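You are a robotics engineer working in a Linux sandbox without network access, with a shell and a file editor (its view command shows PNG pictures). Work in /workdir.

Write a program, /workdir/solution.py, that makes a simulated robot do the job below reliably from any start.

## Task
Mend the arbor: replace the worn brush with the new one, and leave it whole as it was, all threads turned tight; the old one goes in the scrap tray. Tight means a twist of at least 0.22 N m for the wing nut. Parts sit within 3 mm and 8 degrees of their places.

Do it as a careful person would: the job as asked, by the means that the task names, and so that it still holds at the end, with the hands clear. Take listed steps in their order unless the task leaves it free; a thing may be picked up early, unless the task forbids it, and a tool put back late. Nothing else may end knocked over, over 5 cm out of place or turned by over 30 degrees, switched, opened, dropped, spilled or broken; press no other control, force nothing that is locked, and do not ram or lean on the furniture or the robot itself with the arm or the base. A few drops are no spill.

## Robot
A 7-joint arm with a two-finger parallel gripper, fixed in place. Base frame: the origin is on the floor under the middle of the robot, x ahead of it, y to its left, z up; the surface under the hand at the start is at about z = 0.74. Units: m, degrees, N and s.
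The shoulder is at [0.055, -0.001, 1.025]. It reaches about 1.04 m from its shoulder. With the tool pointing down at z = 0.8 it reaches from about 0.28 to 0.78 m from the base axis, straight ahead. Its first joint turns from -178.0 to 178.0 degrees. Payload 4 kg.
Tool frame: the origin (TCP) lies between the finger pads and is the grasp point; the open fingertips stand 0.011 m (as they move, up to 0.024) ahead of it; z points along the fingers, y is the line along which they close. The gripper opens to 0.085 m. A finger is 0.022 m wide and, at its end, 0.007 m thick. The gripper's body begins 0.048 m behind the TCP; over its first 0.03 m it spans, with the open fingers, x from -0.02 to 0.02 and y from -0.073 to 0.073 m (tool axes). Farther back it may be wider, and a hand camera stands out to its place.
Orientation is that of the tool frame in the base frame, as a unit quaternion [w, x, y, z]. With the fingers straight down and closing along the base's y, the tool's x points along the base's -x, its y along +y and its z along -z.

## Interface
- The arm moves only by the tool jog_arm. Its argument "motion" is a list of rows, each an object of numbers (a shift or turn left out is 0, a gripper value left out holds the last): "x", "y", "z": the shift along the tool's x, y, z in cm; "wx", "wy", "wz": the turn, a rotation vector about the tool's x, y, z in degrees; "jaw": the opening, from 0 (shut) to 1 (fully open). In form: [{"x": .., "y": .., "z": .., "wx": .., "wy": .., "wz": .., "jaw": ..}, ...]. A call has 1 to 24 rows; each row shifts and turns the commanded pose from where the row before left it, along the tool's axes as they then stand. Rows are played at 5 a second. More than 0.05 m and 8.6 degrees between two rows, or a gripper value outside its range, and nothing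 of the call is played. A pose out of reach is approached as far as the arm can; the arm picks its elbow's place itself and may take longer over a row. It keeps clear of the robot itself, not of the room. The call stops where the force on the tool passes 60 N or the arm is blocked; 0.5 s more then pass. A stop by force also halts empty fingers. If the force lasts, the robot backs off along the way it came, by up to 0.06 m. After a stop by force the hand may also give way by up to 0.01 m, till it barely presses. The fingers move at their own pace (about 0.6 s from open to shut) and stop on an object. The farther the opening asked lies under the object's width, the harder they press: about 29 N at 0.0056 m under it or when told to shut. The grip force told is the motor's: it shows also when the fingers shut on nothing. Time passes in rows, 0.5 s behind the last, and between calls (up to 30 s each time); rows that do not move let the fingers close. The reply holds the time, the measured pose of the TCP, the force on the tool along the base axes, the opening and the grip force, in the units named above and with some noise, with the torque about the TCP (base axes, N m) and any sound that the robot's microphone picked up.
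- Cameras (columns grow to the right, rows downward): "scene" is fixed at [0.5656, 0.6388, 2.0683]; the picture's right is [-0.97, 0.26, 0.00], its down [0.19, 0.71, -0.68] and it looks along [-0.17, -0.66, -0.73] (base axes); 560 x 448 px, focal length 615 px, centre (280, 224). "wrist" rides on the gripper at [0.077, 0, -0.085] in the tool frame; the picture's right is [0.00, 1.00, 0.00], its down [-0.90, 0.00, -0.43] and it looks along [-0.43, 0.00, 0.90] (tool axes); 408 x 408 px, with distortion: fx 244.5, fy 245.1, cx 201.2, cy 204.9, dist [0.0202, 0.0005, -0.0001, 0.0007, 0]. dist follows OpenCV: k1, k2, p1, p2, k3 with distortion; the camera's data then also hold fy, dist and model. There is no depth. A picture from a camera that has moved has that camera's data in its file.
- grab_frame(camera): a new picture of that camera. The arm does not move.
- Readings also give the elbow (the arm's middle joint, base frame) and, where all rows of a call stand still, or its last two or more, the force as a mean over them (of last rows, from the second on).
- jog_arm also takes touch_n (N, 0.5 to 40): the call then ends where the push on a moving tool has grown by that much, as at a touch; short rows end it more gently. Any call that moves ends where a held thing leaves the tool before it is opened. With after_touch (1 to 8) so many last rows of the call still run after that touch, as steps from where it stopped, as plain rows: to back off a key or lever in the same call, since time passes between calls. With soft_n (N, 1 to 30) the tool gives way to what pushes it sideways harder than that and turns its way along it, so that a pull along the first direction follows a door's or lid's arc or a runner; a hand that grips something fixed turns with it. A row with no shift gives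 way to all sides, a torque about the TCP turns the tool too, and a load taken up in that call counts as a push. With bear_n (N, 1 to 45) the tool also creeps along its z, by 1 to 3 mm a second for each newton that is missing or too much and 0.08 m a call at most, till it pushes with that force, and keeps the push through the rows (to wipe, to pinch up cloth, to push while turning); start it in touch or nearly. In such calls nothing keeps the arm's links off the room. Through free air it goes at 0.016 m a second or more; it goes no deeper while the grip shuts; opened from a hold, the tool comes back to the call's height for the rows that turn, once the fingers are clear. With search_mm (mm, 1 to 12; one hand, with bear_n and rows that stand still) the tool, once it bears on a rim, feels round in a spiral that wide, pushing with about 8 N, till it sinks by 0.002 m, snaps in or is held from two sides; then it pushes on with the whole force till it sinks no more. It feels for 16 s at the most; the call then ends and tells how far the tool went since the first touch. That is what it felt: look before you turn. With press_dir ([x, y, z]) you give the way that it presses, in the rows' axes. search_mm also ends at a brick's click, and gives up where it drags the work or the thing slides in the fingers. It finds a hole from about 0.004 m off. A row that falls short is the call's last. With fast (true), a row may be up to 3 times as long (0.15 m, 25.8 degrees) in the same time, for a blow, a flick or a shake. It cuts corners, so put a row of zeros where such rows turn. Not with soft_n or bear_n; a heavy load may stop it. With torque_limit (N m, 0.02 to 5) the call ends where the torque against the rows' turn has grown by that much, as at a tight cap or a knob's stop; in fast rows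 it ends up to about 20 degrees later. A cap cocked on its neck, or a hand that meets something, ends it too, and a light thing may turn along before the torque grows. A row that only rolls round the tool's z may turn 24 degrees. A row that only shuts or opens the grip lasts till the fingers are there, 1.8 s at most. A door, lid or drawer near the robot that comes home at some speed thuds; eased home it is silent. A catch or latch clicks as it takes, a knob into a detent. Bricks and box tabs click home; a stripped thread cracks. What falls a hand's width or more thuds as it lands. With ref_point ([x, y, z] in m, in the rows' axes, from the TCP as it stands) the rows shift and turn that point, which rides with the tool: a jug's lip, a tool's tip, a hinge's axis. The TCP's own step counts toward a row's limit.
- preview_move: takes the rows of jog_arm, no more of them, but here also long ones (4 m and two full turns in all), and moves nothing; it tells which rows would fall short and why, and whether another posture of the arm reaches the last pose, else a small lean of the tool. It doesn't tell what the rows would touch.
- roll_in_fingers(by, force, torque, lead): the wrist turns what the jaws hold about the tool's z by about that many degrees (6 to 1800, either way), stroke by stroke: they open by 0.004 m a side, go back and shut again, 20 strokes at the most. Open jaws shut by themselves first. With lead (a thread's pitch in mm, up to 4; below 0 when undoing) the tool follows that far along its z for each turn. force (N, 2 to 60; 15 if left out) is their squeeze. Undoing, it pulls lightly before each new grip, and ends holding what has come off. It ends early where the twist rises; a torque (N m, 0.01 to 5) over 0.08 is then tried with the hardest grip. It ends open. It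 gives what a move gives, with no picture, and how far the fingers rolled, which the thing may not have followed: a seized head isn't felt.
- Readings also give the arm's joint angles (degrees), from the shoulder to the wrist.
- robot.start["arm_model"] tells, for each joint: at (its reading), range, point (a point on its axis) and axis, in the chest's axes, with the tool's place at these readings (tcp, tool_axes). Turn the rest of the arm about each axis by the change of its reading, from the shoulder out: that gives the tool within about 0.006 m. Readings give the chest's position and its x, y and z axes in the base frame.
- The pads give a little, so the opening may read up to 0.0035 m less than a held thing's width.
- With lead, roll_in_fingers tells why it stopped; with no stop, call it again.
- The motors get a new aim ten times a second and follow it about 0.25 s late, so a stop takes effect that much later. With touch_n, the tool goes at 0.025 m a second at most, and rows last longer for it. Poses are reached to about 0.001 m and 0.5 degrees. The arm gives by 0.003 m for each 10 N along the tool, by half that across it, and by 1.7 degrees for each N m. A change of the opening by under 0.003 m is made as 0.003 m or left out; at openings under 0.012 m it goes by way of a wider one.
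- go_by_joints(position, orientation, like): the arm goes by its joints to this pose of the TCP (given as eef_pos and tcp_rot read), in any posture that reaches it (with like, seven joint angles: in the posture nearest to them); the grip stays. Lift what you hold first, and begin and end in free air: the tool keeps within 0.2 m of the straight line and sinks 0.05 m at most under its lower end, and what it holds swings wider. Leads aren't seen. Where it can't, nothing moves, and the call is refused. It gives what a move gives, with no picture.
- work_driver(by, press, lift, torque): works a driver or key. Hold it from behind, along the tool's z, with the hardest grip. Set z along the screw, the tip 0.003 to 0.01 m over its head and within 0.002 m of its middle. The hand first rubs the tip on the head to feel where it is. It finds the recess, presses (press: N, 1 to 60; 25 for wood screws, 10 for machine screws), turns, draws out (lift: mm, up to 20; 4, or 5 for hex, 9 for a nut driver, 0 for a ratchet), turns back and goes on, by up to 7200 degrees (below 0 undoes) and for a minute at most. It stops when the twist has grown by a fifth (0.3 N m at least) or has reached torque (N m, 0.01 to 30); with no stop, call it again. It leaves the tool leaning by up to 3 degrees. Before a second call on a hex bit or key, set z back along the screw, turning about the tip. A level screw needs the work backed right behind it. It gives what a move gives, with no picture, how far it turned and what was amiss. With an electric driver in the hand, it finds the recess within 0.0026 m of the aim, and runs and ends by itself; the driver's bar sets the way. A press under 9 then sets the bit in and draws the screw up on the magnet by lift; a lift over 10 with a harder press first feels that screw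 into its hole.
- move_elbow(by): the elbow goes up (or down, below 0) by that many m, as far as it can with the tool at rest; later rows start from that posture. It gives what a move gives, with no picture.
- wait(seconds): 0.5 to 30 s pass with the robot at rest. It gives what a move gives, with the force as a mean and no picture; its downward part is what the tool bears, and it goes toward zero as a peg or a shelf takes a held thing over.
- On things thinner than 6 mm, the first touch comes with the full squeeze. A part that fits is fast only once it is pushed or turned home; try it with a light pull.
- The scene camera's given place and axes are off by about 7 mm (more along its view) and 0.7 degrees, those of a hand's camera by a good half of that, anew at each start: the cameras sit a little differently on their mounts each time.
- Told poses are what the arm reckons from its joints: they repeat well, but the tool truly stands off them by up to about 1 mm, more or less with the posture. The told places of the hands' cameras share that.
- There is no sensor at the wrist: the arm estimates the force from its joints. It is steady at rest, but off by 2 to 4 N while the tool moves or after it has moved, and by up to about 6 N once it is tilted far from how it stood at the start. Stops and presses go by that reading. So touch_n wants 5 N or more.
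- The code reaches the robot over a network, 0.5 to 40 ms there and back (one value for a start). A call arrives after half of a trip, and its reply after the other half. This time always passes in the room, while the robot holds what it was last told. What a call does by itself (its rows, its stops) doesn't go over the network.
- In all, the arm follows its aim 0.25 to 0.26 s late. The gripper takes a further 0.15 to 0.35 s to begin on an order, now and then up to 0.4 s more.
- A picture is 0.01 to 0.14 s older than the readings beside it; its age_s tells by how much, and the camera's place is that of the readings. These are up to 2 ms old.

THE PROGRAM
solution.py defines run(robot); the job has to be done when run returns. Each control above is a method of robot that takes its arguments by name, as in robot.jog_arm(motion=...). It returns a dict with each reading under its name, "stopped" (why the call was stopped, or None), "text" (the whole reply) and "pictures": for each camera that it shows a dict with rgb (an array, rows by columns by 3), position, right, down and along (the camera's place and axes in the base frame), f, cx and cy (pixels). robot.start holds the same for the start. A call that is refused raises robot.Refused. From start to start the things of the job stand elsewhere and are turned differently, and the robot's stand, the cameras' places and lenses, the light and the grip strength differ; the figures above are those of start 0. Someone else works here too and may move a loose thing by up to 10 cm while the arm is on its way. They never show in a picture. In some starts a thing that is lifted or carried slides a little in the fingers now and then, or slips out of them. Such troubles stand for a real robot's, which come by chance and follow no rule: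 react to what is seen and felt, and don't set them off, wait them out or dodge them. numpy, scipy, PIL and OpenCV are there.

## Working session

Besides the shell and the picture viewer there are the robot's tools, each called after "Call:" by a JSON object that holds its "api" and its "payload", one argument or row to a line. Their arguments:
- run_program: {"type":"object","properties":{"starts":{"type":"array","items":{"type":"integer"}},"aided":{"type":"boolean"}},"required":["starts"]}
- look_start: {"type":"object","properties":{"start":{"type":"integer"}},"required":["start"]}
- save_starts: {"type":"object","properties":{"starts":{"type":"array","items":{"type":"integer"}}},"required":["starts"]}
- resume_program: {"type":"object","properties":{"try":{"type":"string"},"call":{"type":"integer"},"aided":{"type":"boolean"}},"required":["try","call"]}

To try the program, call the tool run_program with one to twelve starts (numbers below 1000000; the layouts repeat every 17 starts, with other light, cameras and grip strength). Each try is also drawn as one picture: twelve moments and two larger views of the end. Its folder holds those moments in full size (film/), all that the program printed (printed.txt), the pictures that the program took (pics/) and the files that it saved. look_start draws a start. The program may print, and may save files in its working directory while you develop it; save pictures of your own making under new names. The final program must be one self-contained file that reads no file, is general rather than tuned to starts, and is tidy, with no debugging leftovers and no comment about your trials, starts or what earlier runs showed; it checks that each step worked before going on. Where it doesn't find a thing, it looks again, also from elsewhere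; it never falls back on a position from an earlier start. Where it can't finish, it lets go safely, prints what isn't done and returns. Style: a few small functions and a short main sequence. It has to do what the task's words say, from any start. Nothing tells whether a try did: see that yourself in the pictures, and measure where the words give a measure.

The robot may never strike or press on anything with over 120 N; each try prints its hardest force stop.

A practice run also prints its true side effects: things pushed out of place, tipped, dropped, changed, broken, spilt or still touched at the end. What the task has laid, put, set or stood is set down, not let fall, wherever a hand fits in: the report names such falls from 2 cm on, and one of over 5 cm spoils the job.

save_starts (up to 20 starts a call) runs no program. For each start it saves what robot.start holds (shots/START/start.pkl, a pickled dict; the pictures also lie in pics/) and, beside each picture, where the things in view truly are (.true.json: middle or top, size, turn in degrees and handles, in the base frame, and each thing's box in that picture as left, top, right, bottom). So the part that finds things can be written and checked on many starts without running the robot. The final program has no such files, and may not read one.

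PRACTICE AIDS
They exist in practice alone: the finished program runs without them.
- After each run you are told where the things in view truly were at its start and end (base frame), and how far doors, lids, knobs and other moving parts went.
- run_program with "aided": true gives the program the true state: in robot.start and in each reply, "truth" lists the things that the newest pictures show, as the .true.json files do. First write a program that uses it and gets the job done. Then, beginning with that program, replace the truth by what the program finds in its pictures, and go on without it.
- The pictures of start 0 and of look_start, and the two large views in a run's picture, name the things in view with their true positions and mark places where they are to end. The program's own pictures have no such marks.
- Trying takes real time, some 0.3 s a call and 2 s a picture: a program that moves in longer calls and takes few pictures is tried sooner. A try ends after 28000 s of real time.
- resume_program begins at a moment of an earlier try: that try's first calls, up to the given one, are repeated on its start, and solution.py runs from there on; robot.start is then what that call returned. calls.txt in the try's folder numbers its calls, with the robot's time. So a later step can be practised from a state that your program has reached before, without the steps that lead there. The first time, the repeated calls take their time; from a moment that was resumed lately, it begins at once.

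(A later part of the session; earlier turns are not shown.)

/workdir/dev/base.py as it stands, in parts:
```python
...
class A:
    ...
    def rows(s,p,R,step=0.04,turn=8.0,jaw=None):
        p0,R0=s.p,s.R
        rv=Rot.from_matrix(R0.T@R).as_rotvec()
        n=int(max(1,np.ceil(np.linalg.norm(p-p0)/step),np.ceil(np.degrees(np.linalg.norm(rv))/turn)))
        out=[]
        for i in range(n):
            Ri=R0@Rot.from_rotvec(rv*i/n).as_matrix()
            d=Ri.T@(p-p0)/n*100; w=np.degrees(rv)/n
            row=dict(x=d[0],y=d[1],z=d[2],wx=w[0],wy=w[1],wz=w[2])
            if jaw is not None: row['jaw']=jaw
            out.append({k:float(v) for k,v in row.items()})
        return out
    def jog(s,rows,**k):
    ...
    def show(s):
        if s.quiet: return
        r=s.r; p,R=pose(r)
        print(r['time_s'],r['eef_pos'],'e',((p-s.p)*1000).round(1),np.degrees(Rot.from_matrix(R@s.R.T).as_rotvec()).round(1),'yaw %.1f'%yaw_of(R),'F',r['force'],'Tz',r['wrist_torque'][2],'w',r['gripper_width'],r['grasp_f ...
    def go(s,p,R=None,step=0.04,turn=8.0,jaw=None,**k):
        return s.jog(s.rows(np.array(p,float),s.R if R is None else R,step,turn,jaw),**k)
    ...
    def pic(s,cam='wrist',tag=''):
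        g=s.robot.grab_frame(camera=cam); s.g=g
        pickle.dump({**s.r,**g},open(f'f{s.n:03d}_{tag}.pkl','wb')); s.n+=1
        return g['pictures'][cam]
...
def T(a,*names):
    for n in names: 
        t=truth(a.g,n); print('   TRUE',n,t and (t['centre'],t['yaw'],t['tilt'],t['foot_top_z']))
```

```bash
cd /workdir; d=$(ls -d runs/* | tail -1); cat $d/printed.txt | cut -c1-250; tail -3 $d/calls.txt
```

```text
az -3.3209826758616483 yaw 23.0
15.0 [0.572, -0.0303, 0.9683] e [ 0.  -0.3  0.3] [ 0.1 -0.1 -0.2] yaw 22.8 F [1.4, 1.6, -0.5] Tz -0.01 w 0.0851 0.0 j3/7 3.6 -152.0  
16.1 [0.5719, -0.0304, 0.8867] e [-0.1 -0.4  0.2] [ 0.2 -0.2 -0.2] yaw 22.8 F [0.2, 0.3, -0.5] Tz 0.02 w 0.0552 0.0 j3/7 2.2 -152.2  
16.8 [0.5718, -0.0303, 0.8953] e [-0.2 -0.3  0.3] [ 0.2 -0.2 -0.2] yaw 22.8 F [0.8, 0.2, -2.0] Tz -0.08 w 0.0552 0.1 j3/7 2.3 -152.2  
17.5 [0.572, -0.0299, 0.8859] e [ 0.   0.1 -0.6] [ 0.1 -0.1 -0.2] yaw 22.8 F [0.3, 0.6, 1.4] Tz 0.02 w 0.0552 0.1 j3/7 2.4 -152.1  
18.2 [0.5717, -0.03, 0.8952] e [-0.3  0.   0.2] [ 0.2 -0.2 -0.2] yaw 22.8 F [-0.2, 1.5, -0.5] Tz 0.02 w 0.0552 0.1 j3/7 2.5 -152.1  
18.9 [0.5721, -0.0301, 0.8863] e [ 0.1 -0.1 -0.2] [ 0.1 -0.1 -0.2] yaw 22.8 F [0.6, 0.9, 2.0] Tz -0.04 w 0.0552 0.0 j3/7 2.6 -152.0  
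19.6 [0.5714, -0.03, 0.8947] e [-0.6  0.  -0.3] [ 0.1 -0.1 -0.2] yaw 22.8 F [0.7, 1.1, -0.9] Tz -0.15 w 0.0552 0.1 j3/7 2.7 -152.0  
20.3 [0.572, -0.0304, 0.8866] e [ 0.  -0.4  0.1] [ 0.1 -0.1 -0.2] yaw 22.8 F [0.1, 1.2, 0.5] Tz -0.02 w 0.0552 0.1 j3/7 2.8 -151.9  
22.1 [0.5711, -0.0285, 0.8867] e [-0.9  1.5  0.2] [ 0.2  0.  -0. ] yaw 23.0 F [0.3, 3.4, -0.6] Tz -0.04 w 0.0387 26.9 j3/7 2.8 -151.9  
22.9 [0.571, -0.0285, 0.8867] e [-1.   1.5  0.2] [ 0.2 -0.1 -0.5] yaw 25.5 F [0.6, 2.9, -0.1] Tz 0.06 w 0.0387 26.5 j3/7 2.1 -149.5  
23.6 [0.571, -0.0286, 0.8867] e [-1.   1.4  0.2] [ 0.3 -0.1 -0.2] yaw 28.8 F [-0.1, 3.7, 0.2] Tz -0.17 w 0.0387 27.2 j3/7 1.4 -146.7  
24.3 [0.5711, -0.0286, 0.8868] e [-0.9  1.4  0.3] [ 0.3 -0.   0. ] yaw 32.0 F [0.0, 3.6, 0.3] Tz 0.07 w 0.0387 27.2 j3/7 0.6 -143.9  
25.0 [0.5711, -0.0285, 0.8868] e [-0.9  1.5  0.3] [0.2 0.1 0. ] yaw 35.0 F [0.5, 3.4, 0.3] Tz 0.06 w 0.0387 26.7 j3/7 0.0 -141.3  
25.7 [0.5711, -0.0286, 0.8868] e [-0.9  1.4  0.3] [0.2 0.1 0. ] yaw 38.0 F [0.4, 3.4, 0.3] Tz -0.19 w 0.0387 26.9 j3/7 -0.7 -138.8  
26.4 [0.5711, -0.0286, 0.8868] e [-0.9  1.4  0.3] [0.2 0.1 0.1] yaw 41.1 F [0.8, 3.5, -0.7] Tz -0.14 w 0.0387 26.3 j3/7 -1.5 -136.0  
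27.1 [0.5711, -0.0286, 0.8868] e [-0.9  1.4  0.3] [ 0.2  0.1 -0.1] yaw 43.9 F [0.3, 3.0, -0.6] Tz -0.12 w 0.0387 27.1 j3/7 -2.1 -133.6  
27.8 [0.5711, -0.0286, 0.8868] e [-0.9  1.4  0.3] [ 0.4  0.  -0.1] yaw 46.9 F [0.0, 2.7, -0.2] Tz -0.1 w 0.0387 26.7 j3/7 -2.8 -131.0  
28.6 [0.5711, -0.0286, 0.8868] e [-0.9  1.4  0.3] [0.3 0.1 0.2] yaw 50.2 F [0.7, 2.8, -0.7] Tz -0.17 w 0.0387 26.7 j3/7 -5.1 -129.0  
29.3 [0.5711, -0.0286, 0.8868] e [-0.9  1.4  0.3] [ 0.4  0.1 -0.1] yaw 52.9 F [0.0, 3.5, -0.6] Tz -0.13 w 0.0387 27.2 j3/7 -5.8 -126.6  
30.0 [0.5711, -0.0286, 0.8868] e [-0.9  1.4  0.3] [0.1 0.3 0.1] yaw 56.1 F [0.9, 3.1, -1.3] Tz -0.06 w 0.0387 27.0 j3/7 -6.4 -124.0  
30.7 [0.5711, -0.0286, 0.8868] e [-0.9  1.4  0.3] [0.1 0.2 0.1] yaw 59.1 F [-0.2, 4.4, 1.1] Tz -0.12 w 0.0387 26.8 j3/7 -7.1 -121.4  
33.2 [0.5719, -0.0294, 0.8875] e [-0.1  0.6  0.4] [-0.3 -0.2 -0. ] yaw -157.0 F [-2.6, 4.3, 0.5] Tz -0.03 w 0.0387 27.2 j3/7 -71.5 -15.0  
34.7 [0.572, -0.0293, 0.8876] e [0.  0.7 0.5] [-0.3 -0.2 -0. ] yaw -157.0 F [0.2, 1.6, 0.5] Tz -0.07 w 0.0557 0.1 j3/7 -71.5 -15.0  
   TRUE wing nut ([0.572, -0.03, 0.869], 113.0, 0, [0.858, 0.879])
38.1 [0.5721, -0.0312, 0.8867] e [ 0.1 -1.2 -0.4] [-0.1 -0.  -0.2] yaw 22.8 F [1.0, 1.5, -0.2] Tz -0.01 w 0.0557 0.0 j3/7 62.8 -118.0  
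39.6 [0.5719, -0.0297, 0.8867] e [-0.1  0.3 -0.4] [-0.2 -0.2 -0.2] yaw 22.8 F [1.0, 0.5, 0.3] Tz -0.08 w 0.0557 0.2 j3/7 62.8 -118.1  
41.2 [0.5712, -0.0278, 0.8873] e [-0.8  2.2  0.2] [0.1 0.1 0.1] yaw 23.1 F [-1.1, 2.7, 0.8] Tz -0.15 w 0.0387 26.5 j3/7 62.6 -118.0  
43.8 [0.5716, -0.0294, 0.8873] e [-0.4  0.6 -0.5] [-0.2 -0.3  0.2] yaw -156.8 F [-3.7, 2.3, -4.4] Tz 0.0 w 0.0387 27.4 j3/7 -71.8 -15.0  
45.8 [0.5717, -0.0295, 0.8875] e [-0.3  0.5 -0.3] [-0.3 -0.4  0.7] yaw -156.3 F [0.9, -1.4, -0.3] Tz -0.18 w 0.0557 0.1 j3/7 -71.7 -14.6  
   TRUE wing nut ([0.572, -0.03, 0.869], -66.0, 0, [0.859, 0.88])
48.6 [0.5721, -0.0294, 0.8878] e [0.1 0.6 0. ] [-0.2 -0.2 -0. ] yaw 23.0 F [0.4, 0.6, 0.0] Tz -0.1 w 0.0557 0.0 j3/7 63.2 -117.9  
49.3 [0.5721, -0.0299, 0.8876] e [ 0.1  0.1 -0.1] [-0.3 -0.1  0.2] yaw 23.2 F [0.2, 0.2, -0.2] Tz -0.13 w 0.0557 0.0 j3/7 63.1 -117.9  
50.9 [0.5713, -0.0278, 0.8879] e [-0.7  2.2  0.2] [0.1 0.2 0.1] yaw 23.1 F [-1.7, 2.2, 0.5] Tz -0.06 w 0.0387 26.7 j3/7 63.0 -118.1  
53.6 [0.5718, -0.0294, 0.8884] e [-0.2  0.6  0. ] [-0.3 -0.1  0.3] yaw -156.7 F [-2.3, 4.0, -5.4] Tz 0.06 w 0.0387 26.8 j3/7 -71.8 -14.7  
55.5 [0.5719, -0.0294, 0.8886] e [-0.1  0.6  0.2] [-0.3 -0.1  0.7] yaw -156.3 F [0.4, 0.1, -0.9] Tz -0.03 w 0.0557 0.1 j3/7 -71.6 -14.4  
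   TRUE wing nut ([0.572, -0.03, 0.87], 115.0, 0, [0.86, 0.88])
58.4 [0.5726, -0.0299, 0.8888] e [0.6 0.1 0.4] [ 0.1 -0.1 -0.2] yaw 22.8 F [0.0, 1.6, -0.8] Tz 0.11 w 0.0557 0.1 j3/7 62.9 -118.2  
59.1 [0.5724, -0.0302, 0.8889] e [ 0.4 -0.2  0.5] [ 0.2  0.2 -0.2] yaw 22.8 F [-0.2, 1.5, -0.6] Tz 0.1 w 0.0557 0.1 j3/7 62.7 -118.1  
60.7 [0.5715, -0.0276, 0.8893] e [-0.5  2.4  0.9] [0.2 0.4 0.1] yaw 23.1 F [-2.0, 3.6, 1.2] Tz -0.18 w 0.0387 27.2 j3/7 62.7 -118.2  
63.4 [0.5715, -0.0292, 0.8896] e [-0.5  0.8  0.6] [-0.3 -0.1  0.4] yaw -156.6 F [-4.0, 3.5, -3.5] Tz -0.14 w 0.0387 27.0 j3/7 -72.1 -14.6  
65.1 [0.5717, -0.0293, 0.8898] e [-0.3  0.7  0.8] [-0.2 -0.2  0.7] yaw -156.3 F [-1.1, -0.6, -0.2] Tz 0.03 w 0.0557 0.1 j3/7 -71.9 -14.4  
   TRUE wing nut ([0.572, -0.03, 0.871], -64.0, 0, [0.86, 0.881])
67.8 [0.5723, -0.0297, 0.8897] e [0.3 0.3 0.7] [ 0.1 -0.3 -0. ] yaw 23.0 F [0.2, 0.5, -0.1] Tz 0.0 w 0.0557 0.1 j3/7 62.8 -118.0  
68.5 [0.572, -0.0301, 0.8896] e [ 0.  -0.1  0.6] [-0.1 -0.1  0.3] yaw 23.3 F [0.6, -0.2, 0.3] Tz 0.04 w 0.0557 0.0 j3/7 62.6 -117.8  
69.7 [0.5711, -0.0279, 0.8899] e [-0.9  2.1  0.9] [0.2 0.  0.1] yaw 23.1 F [-1.0, 1.4, 0.5] Tz -0.09 w 0.0387 27.0 j3/7 62.5 -118.1  
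72.3 [0.5716, -0.0292, 0.8902] e [-0.4  0.8  0.6] [-0.1 -0.2  0.3] yaw -156.7 F [-2.8, 4.2, -0.8] Tz -0.15 w 0.0387 27.4 j3/7 -72.3 -14.7  
74.3 [0.5717, -0.0294, 0.8903] e [-0.3  0.6  0.7] [-0.2 -0.4  0.5] yaw -156.5 F [0.4, 0.2, -0.6] Tz -0.03 w 0.0557 0.0 j3/7 -72.1 -14.4  
   TRUE wing nut ([0.572, -0.03, 0.871], 117.0, 0, [0.861, 0.881])
77.0 [0.5724, -0.0302, 0.8905] e [ 0.4 -0.2  0.9] [ 0.1 -0.4 -0.2] yaw 22.8 F [0.3, 2.1, 0.0] Tz -0.07 w 0.0557 0.1 j3/7 62.6 -118.1  
77.7 [0.572, -0.0301, 0.8903] e [ 0.  -0.1  0.7] [ 0.2 -0.2  0.2] yaw 23.2 F [0.6, 2.1, 0.0] Tz -0.14 w 0.0557 0.1 j3/7 62.4 -118.0  
78.8 [0.5712, -0.0279, 0.8907] e [-0.8  2.1  1.1] [ 0.2  0.2 -0.2] yaw 22.8 F [0.1, 4.4, 0.5] Tz 0.06 w 0.0387 26.4 j3/7 62.4 -118.6  
81.5 [0.5715, -0.0294, 0.8908] e [-0.5  0.6  0.5] [-0.2 -0.3  0.3] yaw -156.7 F [-3.9, 4.5, -0.7] Tz -0.11 w 0.0387 26.6 j3/7 -72.5 -15.0  
83.4 [0.5716, -0.0296, 0.8909] e [-0.4  0.4  0.6] [-0.3 -0.4  0.5] yaw -156.5 F [0.3, 0.3, 0.7] Tz -0.06 w 0.0557 0.0 j3/7 -72.3 -14.7  
   TRUE wing nut ([0.572, -0.03, 0.872], -62.0, 0, [0.862, 0.882])
86.2 [0.5727, -0.0294, 0.8912] e [0.7 0.6 0.9] [-0.1 -0.2  0.2] yaw 23.2 F [1.1, 0.6, 0.9] Tz -0.11 w 0.0557 0.1 j3/7 62.4 -118.2  
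86.9 [0.572, -0.03, 0.8913] e [0.  0.  1.1] [ 0.1 -0.3 -0. ] yaw 23.0 F [1.2, 0.4, 0.5] Tz 0.0 w 0.0557 0.0 j3/7 62.4 -118.3  
88.7 [0.5712, -0.028, 0.8918] e [-0.8  2.   1.6] [0.2 0.  0.3] yaw 23.3 F [-1.4, 2.4, 3.0] Tz -0.12 w 0.0387 26.7 j3/7 62.2 -118.5  
91.4 [0.5716, -0.0293, 0.8919] e [-0.4  0.7  1. ] [-0.2 -0.2  0.2] yaw -156.8 F [-3.2, 2.8, -2.3] Tz -0.06 w 0.0387 26.3 j3/7 -72.5 -14.8  
92.9 [0.5717, -0.0294, 0.892] e [-0.3  0.6  1.1] [-0.2 -0.2  0.1] yaw -156.9 F [0.6, -0.4, -0.9] Tz -0.06 w 0.0557 0.1 j3/7 -72.3 -14.8  
   TRUE wing nut ([0.572, -0.03, 0.872], 118.0, 0, [0.862, 0.883])
95.9 [0.5722, -0.0302, 0.8915] e [ 0.2 -0.2  0.6] [ 0.  -0.2 -0.2] yaw 22.8 F [0.7, 1.2, -0.7] Tz -0.04 w 0.0557 0.1 j3/7 62.5 -118.3  
96.6 [0.5721, -0.0304, 0.8916] e [ 0.1 -0.4  0.7] [ 0.  -0.2 -0. ] yaw 23.0 F [0.6, 1.0, -0.5] Tz -0.04 w 0.0557 0.0 j3/7 62.4 -118.2  
98.2 [0.5711, -0.0281, 0.8922] e [-0.9  1.9  1.3] [0.2 0.  0.2] yaw 23.2 F [-0.6, 2.4, -0.4] Tz -0.01 w 0.0387 26.6 j3/7 62.4 -118.4  
100.9 [0.5717, -0.0294, 0.8923] e [-0.3  0.6  0.8] [-0.2  0.1  0.2] yaw -156.8 F [-2.5, 4.5, -2.3] Tz -0.19 w 0.0387 26.7 j3/7 -72.5 -14.8  
102.8 [0.5717, -0.0294, 0.8924] e [-0.3  0.6  0.9] [-0.3 -0.2  0.5] yaw -156.5 F [0.7, 0.5, 0.3] Tz -0.06 w 0.0557 0.0 j3/7 -72.3 -14.5  
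   TRUE wing nut ([0.572, -0.03, 0.873], -61.0, 0, [0.863, 0.883])
106.3 [0.5716, -0.0306, 0.8928] e [-0.4 -0.6  1.3] [-0.2 -0.   0.2] yaw 23.2 F [0.3, 0.5, -0.6] Tz 0.13 w 0.0557 0.1 j3/7 62.3 -118.4  
107.7 [0.5726, -0.0298, 0.893] e [0.6 0.2 1.5] [-0.2 -0.   0.2] yaw 23.2 F [-0.2, 0.1, -0.8] Tz -0.01 w 0.0557 0.1 j3/7 62.3 -118.6  
109.3 [0.5715, -0.0276, 0.8933] e [-0.5  2.4  1.8] [0.2 0.  0.2] yaw 23.2 F [-0.9, 4.0, -0.1] Tz 0.0 w 0.0387 26.7 j3/7 62.2 -118.6  
112.0 [0.5712, -0.0296, 0.8933] e [-0.8  0.4  1.2] [-0.2 -0.2  0.3] yaw -156.7 F [-4.2, 4.2, -0.9] Tz 0.01 w 0.0387 26.9 j3/7 -72.8 -14.7  
113.7 [0.5713, -0.0297, 0.8934] e [-0.7  0.3  1.3] [-0.1 -0.2  0.2] yaw -156.8 F [0.9, 0.2, 0.3] Tz 0.04 w 0.0552 0.0 j3/7 -72.5 -14.8  
   TRUE wing nut ([0.572, -0.03, 0.874], 119.0, 0, [0.863, 0.884])
116.6 [0.5726, -0.0295, 0.8937] e [0.6 0.5 1.6] [-0.1 -0.2  0.2] yaw 23.2 F [0.8, 0.4, -0.1] Tz 0.01 w 0.0552 0.1 j3/7 62.4 -118.5  
117.3 [0.5724, -0.03, 0.8936] e [0.4 0.  1.5] [-0.1 -0.1  0.3] yaw 23.3 F [0.7, 0.2, -0.1] Tz 0.01 w 0.0552 0.1 j3/7 62.3 -118.4  
119.0 [0.572, -0.0276, 0.894] e [0.  2.4 1.9] [0.3 0.1 0.3] yaw 23.3 F [-0.8, 3.1, 1.6] Tz -0.18 w 0.0387 27.2 j3/7 62.2 -118.5  
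121.8 [0.571, -0.0295, 0.8942] e [-1.   0.5  1.4] [-0.2 -0.   0.3] yaw -156.7 F [-3.4, 2.6, -2.2] Tz -0.09 w 0.0387 26.9 j3/7 -73.1 -14.8  
122.5 [0.571, -0.0295, 0.8942] e [-1.   0.5 -0.5] [-0.2 -0.   0.4] yaw -156.6 F [-2.8, 2.8, -5.5] Tz -0.08 w 0.0387 26.9 j3/7 -73.1 -14.8  
   TRUE wing nut ([0.572, -0.03, 0.874], -61.0, 0, [0.864, 0.885])
123.2 [0.571, -0.0295, 0.8942] e [-1.   0.5  1.5] [-0.1 -0.1  0.4] yaw -156.6 F [-3.5, 2.8, -2.2] Tz -0.1 w 0.0387 26.2 j3/7 -73.0 -14.8  
125.2 [0.5711, -0.0297, 0.8943] e [-0.9  0.3  1.6] [-0.2 -0.3  0.5] yaw -156.5 F [0.2, -0.5, 0.5] Tz -0.1 w 0.0552 0.1 j3/7 -72.8 -14.6  
   TRUE wing nut ([0.572, -0.03, 0.874], -60.0, 0, [0.864, 0.885])
128.1 [0.5715, -0.0294, 0.8941] e [-0.5  0.6  1.4] [ 0.1 -0.3  0.1] yaw 23.1 F [-0.1, 0.1, -0.1] Tz -0.04 w 0.0552 0.0 j3/7 62.0 -118.6  
128.8 [0.5719, -0.0302, 0.8944] e [-0.1 -0.2  1.7] [ 0.2 -0.3  0.2] yaw 23.2 F [0.0, 0.2, -0.1] Tz -0.06 w 0.0552 0.0 j3/7 61.9 -118.5  
130.4 [0.571, -0.0278, 0.8949] e [-1.   2.2  2.2] [ 0.2  0.2 -0. ] yaw 23.0 F [-2.3, 1.9, 0.2] Tz -0.05 w 0.0387 27.4 j3/7 61.9 -119.1  
133.1 [0.5719, -0.0293, 0.8951] e [-0.1  0.7  1.7] [-0.2 -0.4  0.3] yaw -156.7 F [-0.3, 4.3, -3.4] Tz -0.06 w 0.0387 26.6 j3/7 -73.2 -14.9  
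133.8 [0.5719, -0.0293, 0.8951] e [-0.1  0.7 -0.3] [-0.1 -0.2  0.4] yaw -156.6 F [0.8, 4.3, -6.6] Tz -0.01 w 0.0387 26.6 j3/7 -73.2 -14.8  
   TRUE wing nut ([0.572, -0.03, 0.875], 120.0, 0, [0.865, 0.885])
134.5 [0.5719, -0.0293, 0.8951] e [-0.1  0.7  1.7] [-0.2 -0.2  0.4] yaw -156.6 F [0.1, 3.8, -3.4] Tz -0.06 w 0.0387 26.7 j3/7 -73.1 -14.7  
136.0 [0.572, -0.0295, 0.8953] e [0.  0.5 1.9] [-0.2 -0.3  0.3] yaw -156.7 F [0.4, 0.8, 0.0] Tz -0.06 w 0.0557 0.1 j3/7 -72.9 -14.7  
   TRUE wing nut ([0.572, -0.03, 0.875], 120.0, 0, [0.865, 0.885])
139.5 [0.5716, -0.0304, 0.8956] e [-0.4 -0.4  2.2] [-0.3 -0.1 -0. ] yaw 23.0 F [0.8, 0.1, -0.2] Tz -0.05 w 0.0557 0.1 j3/7 61.9 -119.4  
140.2 [0.5716, -0.0303, 0.8956] e [-0.4 -0.3  2.2] [-0.3 -0.1 -0. ] yaw 23.0 F [0.7, 0.1, -0.2] Tz -0.05 w 0.0557 0.2 j3/7 61.9 -119.4  
141.8 [0.5706, -0.0281, 0.8959] e [-1.4  1.9  2.5] [ 0.1  0.1 -0. ] yaw 23.0 F [-1.9, 3.3, 3.5] Tz -0.02 w 0.0387 26.8 j3/7 61.7 -119.3  
144.6 [0.5721, -0.0299, 0.8966] e [0.1 0.1 2.6] [0.2 0.  0.4] yaw -156.6 F [0.5, 4.6, 0.1] Tz -0.14 w 0.0387 26.7 j3/7 -73.7 -14.5  
145.3 [0.5722, -0.0298, 0.8981] e [0.2 0.2 2.1] [0.2 0.  0.4] yaw -156.6 F [0.8, 4.8, -0.9] Tz -0.1 w 0.0387 26.7 j3/7 -73.8 -14.3  
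   TRUE wing nut ([0.572, -0.03, 0.877], -59.0, 1, [0.867, 0.888])
146.0 [0.5721, -0.0305, 0.8985] e [ 0.1 -0.5  4.5] [0.1 0.  0.3] yaw -156.7 F [0.2, 3.6, 2.1] Tz -0.07 w 0.0387 26.6 j3/7 -73.6 -14.3  
147.6 [0.5724, -0.0301, 0.8957] e [ 0.4 -0.1  1.7] [ 0.1  0.  -0.2] yaw -157.2 F [0.8, 0.5, 0.3] Tz -0.17 w 0.0557 0.0 j3/7 -73.2 -14.9  
   TRUE wing nut ([0.572, -0.03, 0.876], -57.0, 0, [0.865, 0.886])
150.5 [0.5724, -0.0294, 0.8961] e [0.4 0.6 2.1] [ 0.1 -0.3 -0.2] yaw 22.8 F [0.1, 1.1, 1.0] Tz 0.0 w 0.0552 0.0 j3/7 62.3 -118.9  
151.2 [0.5724, -0.0299, 0.8962] e [0.4 0.1 2.2] [ 0.2 -0.2 -0. ] yaw 23.0 F [0.1, 1.1, 0.8] Tz 0.0 w 0.0552 0.1 j3/7 62.2 -118.8  
152.8 [0.5715, -0.028, 0.8967] e [-0.5  2.   2.7] [ 0.2 -0.2  0.2] yaw 23.2 F [-1.6, 3.8, 2.9] Tz -0.11 w 0.0387 26.4 j3/7 62.2 -118.8  
155.5 [0.572, -0.0298, 0.8978] e [0.  0.2 3.2] [ 0.1 -0.1 -0. ] yaw -157.0 F [-3.2, 1.7, -0.6] Tz -0.1 w 0.0387 26.8 j3/7 -73.2 -14.6  
156.2 [0.5722, -0.0305, 0.899] e [ 0.2 -0.5  2.4] [ 0.  -0.2 -0.3] yaw -157.3 F [0.1, 0.6, -1.2] Tz 0.11 w 0.0387 26.7 j3/7 -73.1 -14.7  
   TRUE wing nut ([0.573, -0.031, 0.878], 123.0, 0, [0.868, 0.889])
156.9 [0.5721, -0.0298, 0.897] e [0.1 0.2 2.4] [ 0.  -0.1 -0.3] yaw -157.3 F [-0.5, 0.8, -0.5] Tz -0.05 w 0.0387 26.7 j3/7 -72.8 -14.9  
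158.0 [0.5721, -0.0298, 0.897] e [0.1 0.2 2.4] [ 0.  -0.1  0.2] yaw -156.8 F [-0.6, 0.5, -0.4] Tz -0.09 w 0.0552 0.0 j3/7 -72.9 -14.4  
   TRUE wing nut ([0.572, -0.03, 0.876], 123.0, 0, [0.865, 0.886])
160.7 [0.5721, -0.0301, 0.8975] e [ 0.1 -0.1  2.9] [ 0.1 -0.3 -0.4] yaw 22.6 F [0.4, 1.5, 0.8] Tz -0.13 w 0.0552 0.0 j3/7 62.7 -119.1  
161.4 [0.5721, -0.0301, 0.8964] e [ 0.1 -0.1  1.8] [ 0.  -0.2 -0.2] yaw 22.8 F [0.2, 1.4, 0.9] Tz -0.09 w 0.0552 0.1 j3/7 62.4 -118.9  
163.1 [0.5716, -0.0281, 0.8969] e [-0.4  1.9  2.3] [0.2 0.4 0.1] yaw 23.1 F [0.1, 3.2, 0.2] Tz -0.09 w 0.0387 26.8 j3/7 62.3 -119.1  
165.8 [0.5734, -0.0309, 0.899] e [ 1.4 -0.9  3.7] [-0.  -0.4 -0. ] yaw -157.0 F [-0.1, 0.9, 0.5] Tz -0.07 w 0.0387 27.0 j3/7 -73.3 -14.7  
166.4 [0.5717, -0.0299, 0.8997] e [-0.3  0.1  2.5] [-0.1 -0.1 -0.2] yaw -157.2 F [0.8, 0.2, -1.0] Tz -0.06 w 0.0387 26.5 j3/7 -73.2 -14.8  
   TRUE wing nut ([0.572, -0.03, 0.879], -57.0, 0, [0.869, 0.889])
167.2 [0.5714, -0.0299, 0.8976] e [-0.6  0.1  2.4] [-0.1 -0.1 -0.2] yaw -157.2 F [0.9, -0.2, -0.6] Tz -0.03 w 0.0387 27.3 j3/7 -73.0 -14.9  
167.9 [0.5717, -0.0303, 0.9184] e [-0.3 -0.3  3.2] [ 0.  -0.2 -0.2] yaw -157.2 F [-0.7, 0.4, -1.8] Tz 0.01 w 0.0387 27.0 j3/7 -73.7 -13.6  
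   TRUE wing nut ([0.572, -0.031, 0.898], -57.0, 0, [0.887, 0.908])
115 167.2 s jog_arm
116 167.9 s jog_arm
117 167.9 s grab_frame
```

```bash
cd /workdir; python3 - <<'E'
s=open('dev/base.py').read()
s=s.replace("""            out.append({k:float(v) for k,v in row.items()})""","""            out.append({k:round(float(v),3 if k=='jaw' else 1 if k[0]=='w' else 2) for k,v in row.items()})""")
s=s.replace("'j3/7',r['joint angles'][2],r['joint angles'][6],","'el',np.round(r['elbow'],2),r['joint angles'][6],")
open('dev/base.py','w').write(s)
E
cat > dev/ex6.py <<'E'
def run(robot):
    a=A(robot)
    x,y=.572,-.030
    a.go([x,y,.902]); a.go([x,y,.89],step=.001,touch_n=5); a.pic(); T(a,'wing nut')
    for k in range(14):
        if k<10:
            a.jog([{'wz':22.5,'z':.01}]*6+[{'wz':22.5}]*2,torque_limit=.3)
        else:
            for j in range(18):
                a.jog([{'wz':10,'z':.01*(j%3==0)}],torque_limit=.3)
                if a.r['stopped']: break
        if a.r['stopped']: break
        a.jog([{'jaw':.65}]); a.quiet=True; a.pic(); T(a,'wing nut'); a.jog([{'wz':-22.5}]*8); a.jog([{'jaw':0}]); a.quiet=False
    print(a.r['text']); a.pic(); T(a,'wing nut')
    for j in range(8):
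        a.jog([{'wz':1}]); a.r=robot.wait(seconds=.5); a.show(); a.pic(); T(a,'wing nut')
E
cat dev/base.py dev/ex6.py > solution.py
```

```text
(no output)
```

Call:
{"api": "resume_program", "payload": {
  "try": "009_start6",
  "call": 116,
  "aided": true
}}

```text
start 6: the program ran to its end; ended at 329 s after 138 calls; force stops 0; side effects: ar nut is still touched; picture: runs/010_start6/film.png
truly, at the start (base frame, m): arbor vise middle [0.575, -0.037, 0.804], turned -67.0 degrees; new brush middle [0.508, 0.2, 0.755], turned -42.0 degrees; brass brush middle [0.572, -0.03, 0.846], turned -67.0 degrees; clamp washer middle [0.572, -0.03, 0.855], turned -67.0 degrees; wing nut middle [0.572, -0.03, 0.868], turned -67.0 degrees; worn brush middle [0.572, -0.03, 0.834], turned -67.0 degrees; scrap tray top [0.479, -0.257, 0.744], turned -59.0 degrees; peg board middle [0.547, 0.2, 0.752], turned -94.0 degrees
truly, at the end (base frame, m): arbor vise middle [0.575, -0.037, 0.804], turned -67.0 degrees; new brush middle [0.508, 0.2, 0.755], turned -42.0 degrees; brass brush middle [0.572, -0.03, 0.846], turned -67.0 degrees; clamp washer middle [0.572, -0.03, 0.855], turned -67.0 degrees; wing nut middle [0.572, -0.03, 0.868], turned -111.0 degrees; worn brush middle [0.572, -0.03, 0.834], turned -67.0 degrees; scrap tray top [0.479, -0.257, 0.744], turned -59.0 degrees; leaflet middle [0.787, -0.144, 0.873], turned -89.0 degrees; peg board middle [0.547, 0.2, 0.752], turned -94.0 degrees; scrap tray middle [0.479, -0.257, 0.757], turned -59.0 degrees
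.0292, 0.8891] e [0.1 0.  0. ] [-0.   0.1  0.9] yaw 46.3 F [-0.6, -1.2, -0.2] Tz 0.56 w 0.0152 26.6 el [ 0.32 -0.17  1.31] -161.6  
318.9 [0.5718, -0.0292, 0.8891] e [0.1 0.  0. ] [-0.   0.   0.6] yaw 46.0 F [-0.7, -0.7, -0.1] Tz 0.59 w 0.0152 27.5 el [ 0.32 -0.17  1.31] -161.8  
   TRUE wing nut ([0.572, -0.03, 0.868], -107.0, 0, [0.858, 0.878])
319.6 [0.5717, -0.0292, 0.8891] e [0. 0. 0.] [-0.  0.  1.] yaw 45.4 F [-0.6, -0.9, 0.5] Tz 0.67 w 0.0157 26.4 el [ 0.32 -0.17  1.31] -162.3  
320.6 [0.5718, -0.0292, 0.8891] e [0.1 0.  0. ] [-0.   0.1  0.6] yaw 45.0 F [-0.8, -0.4, 0.5] Tz 0.64 w 0.0157 27.0 el [ 0.32 -0.17  1.31] -162.6  
   TRUE wing nut ([0.572, -0.03, 0.868], -108.0, 0, [0.858, 0.878])
321.3 [0.5717, -0.0292, 0.8891] e [0. 0. 0.] [0.1 0.2 1.1] yaw 44.5 F [-0.6, -0.9, 0.9] Tz 0.83 w 0.0157 26.9 el [ 0.31 -0.16  1.32] -162.4  
322.3 [0.5717, -0.0292, 0.8891] e [0. 0. 0.] [-0.   0.1  0.8] yaw 44.2 F [-0.5, -0.5, 0.9] Tz 0.71 w 0.0157 27.0 el [ 0.31 -0.16  1.32] -162.7  
   TRUE wing nut ([0.572, -0.03, 0.868], -108.0, 0, [0.858, 0.878])
323.0 [0.5717, -0.0292, 0.8891] e [0. 0. 0.] [0.1 0.2 1.2] yaw 43.6 F [-0.1, -0.8, 0.4] Tz 0.89 w 0.016 27.2 el [ 0.31 -0.16  1.32] -162.3  
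324.0 [0.5717, -0.0292, 0.8891] e [0. 0. 0.] [-0.   0.1  0.8] yaw 43.2 F [0.2, -0.8, 0.6] Tz 0.7 w 0.016 26.8 el [ 0.31 -0.16  1.32] -162.6  
   TRUE wing nut ([0.572, -0.03, 0.868], -109.0, 0, [0.858, 0.878])
324.7 [0.5717, -0.0292, 0.8891] e [0. 0. 0.] [-0.   0.1  1.3] yaw 42.7 F [0.5, -0.6, 0.2] Tz 0.84 w 0.016 26.7 el [ 0.31 -0.15  1.32] -161.9  
325.7 [0.5717, -0.0291, 0.8891] e [0.  0.1 0. ] [-0.   0.   0.9] yaw 42.3 F [0.3, -0.8, 0.4] Tz 0.67 w 0.016 26.8 el [ 0.31 -0.15  1.32] -162.2  
   TRUE wing nut ([0.572, -0.03, 0.868], -110.0, 0, [0.858, 0.878])
326.5 [0.5717, -0.0291, 0.889] e [ 0.   0.1 -0.1] [-0.   0.1  1.4] yaw 41.8 F [0.0, -0.3, 0.6] Tz 0.62 w 0.016 26.5 el [ 0.31 -0.15  1.33] -161.6  
327.5 [0.5717, -0.0291, 0.889] e [ 0.   0.1 -0.1] [-0.   0.1  1.1] yaw 41.5 F [0.5, -0.2, 0.6] Tz 0.56 w 0.016 26.7 el [ 0.31 -0.15  1.33] -161.9  
   TRUE wing nut ([0.572, -0.03, 0.868], -110.0, 0, [0.858, 0.878])
328.2 [0.5717, -0.0291, 0.889] e [ 0.   0.1 -0.1] [-0.   0.1  1.5] yaw 40.9 F [0.1, -0.5, 0.8] Tz 0.68 w 0.0163 26.9 el [ 0.31 -0.14  1.33] -161.3  
329.2 [0.5717, -0.0291, 0.889] e [ 0.   0.1 -0.1] [-0.   0.1  1. ] yaw 40.3 F [0.2, -0.8, 0.5] Tz 0.52 w 0.0163 27.3 el [ 0.31 -0.14  1.33] -161.7  
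   TRUE wing nut ([0.572, -0.03, 0.868], -111.0, 0, [0.858, 0.878])
```

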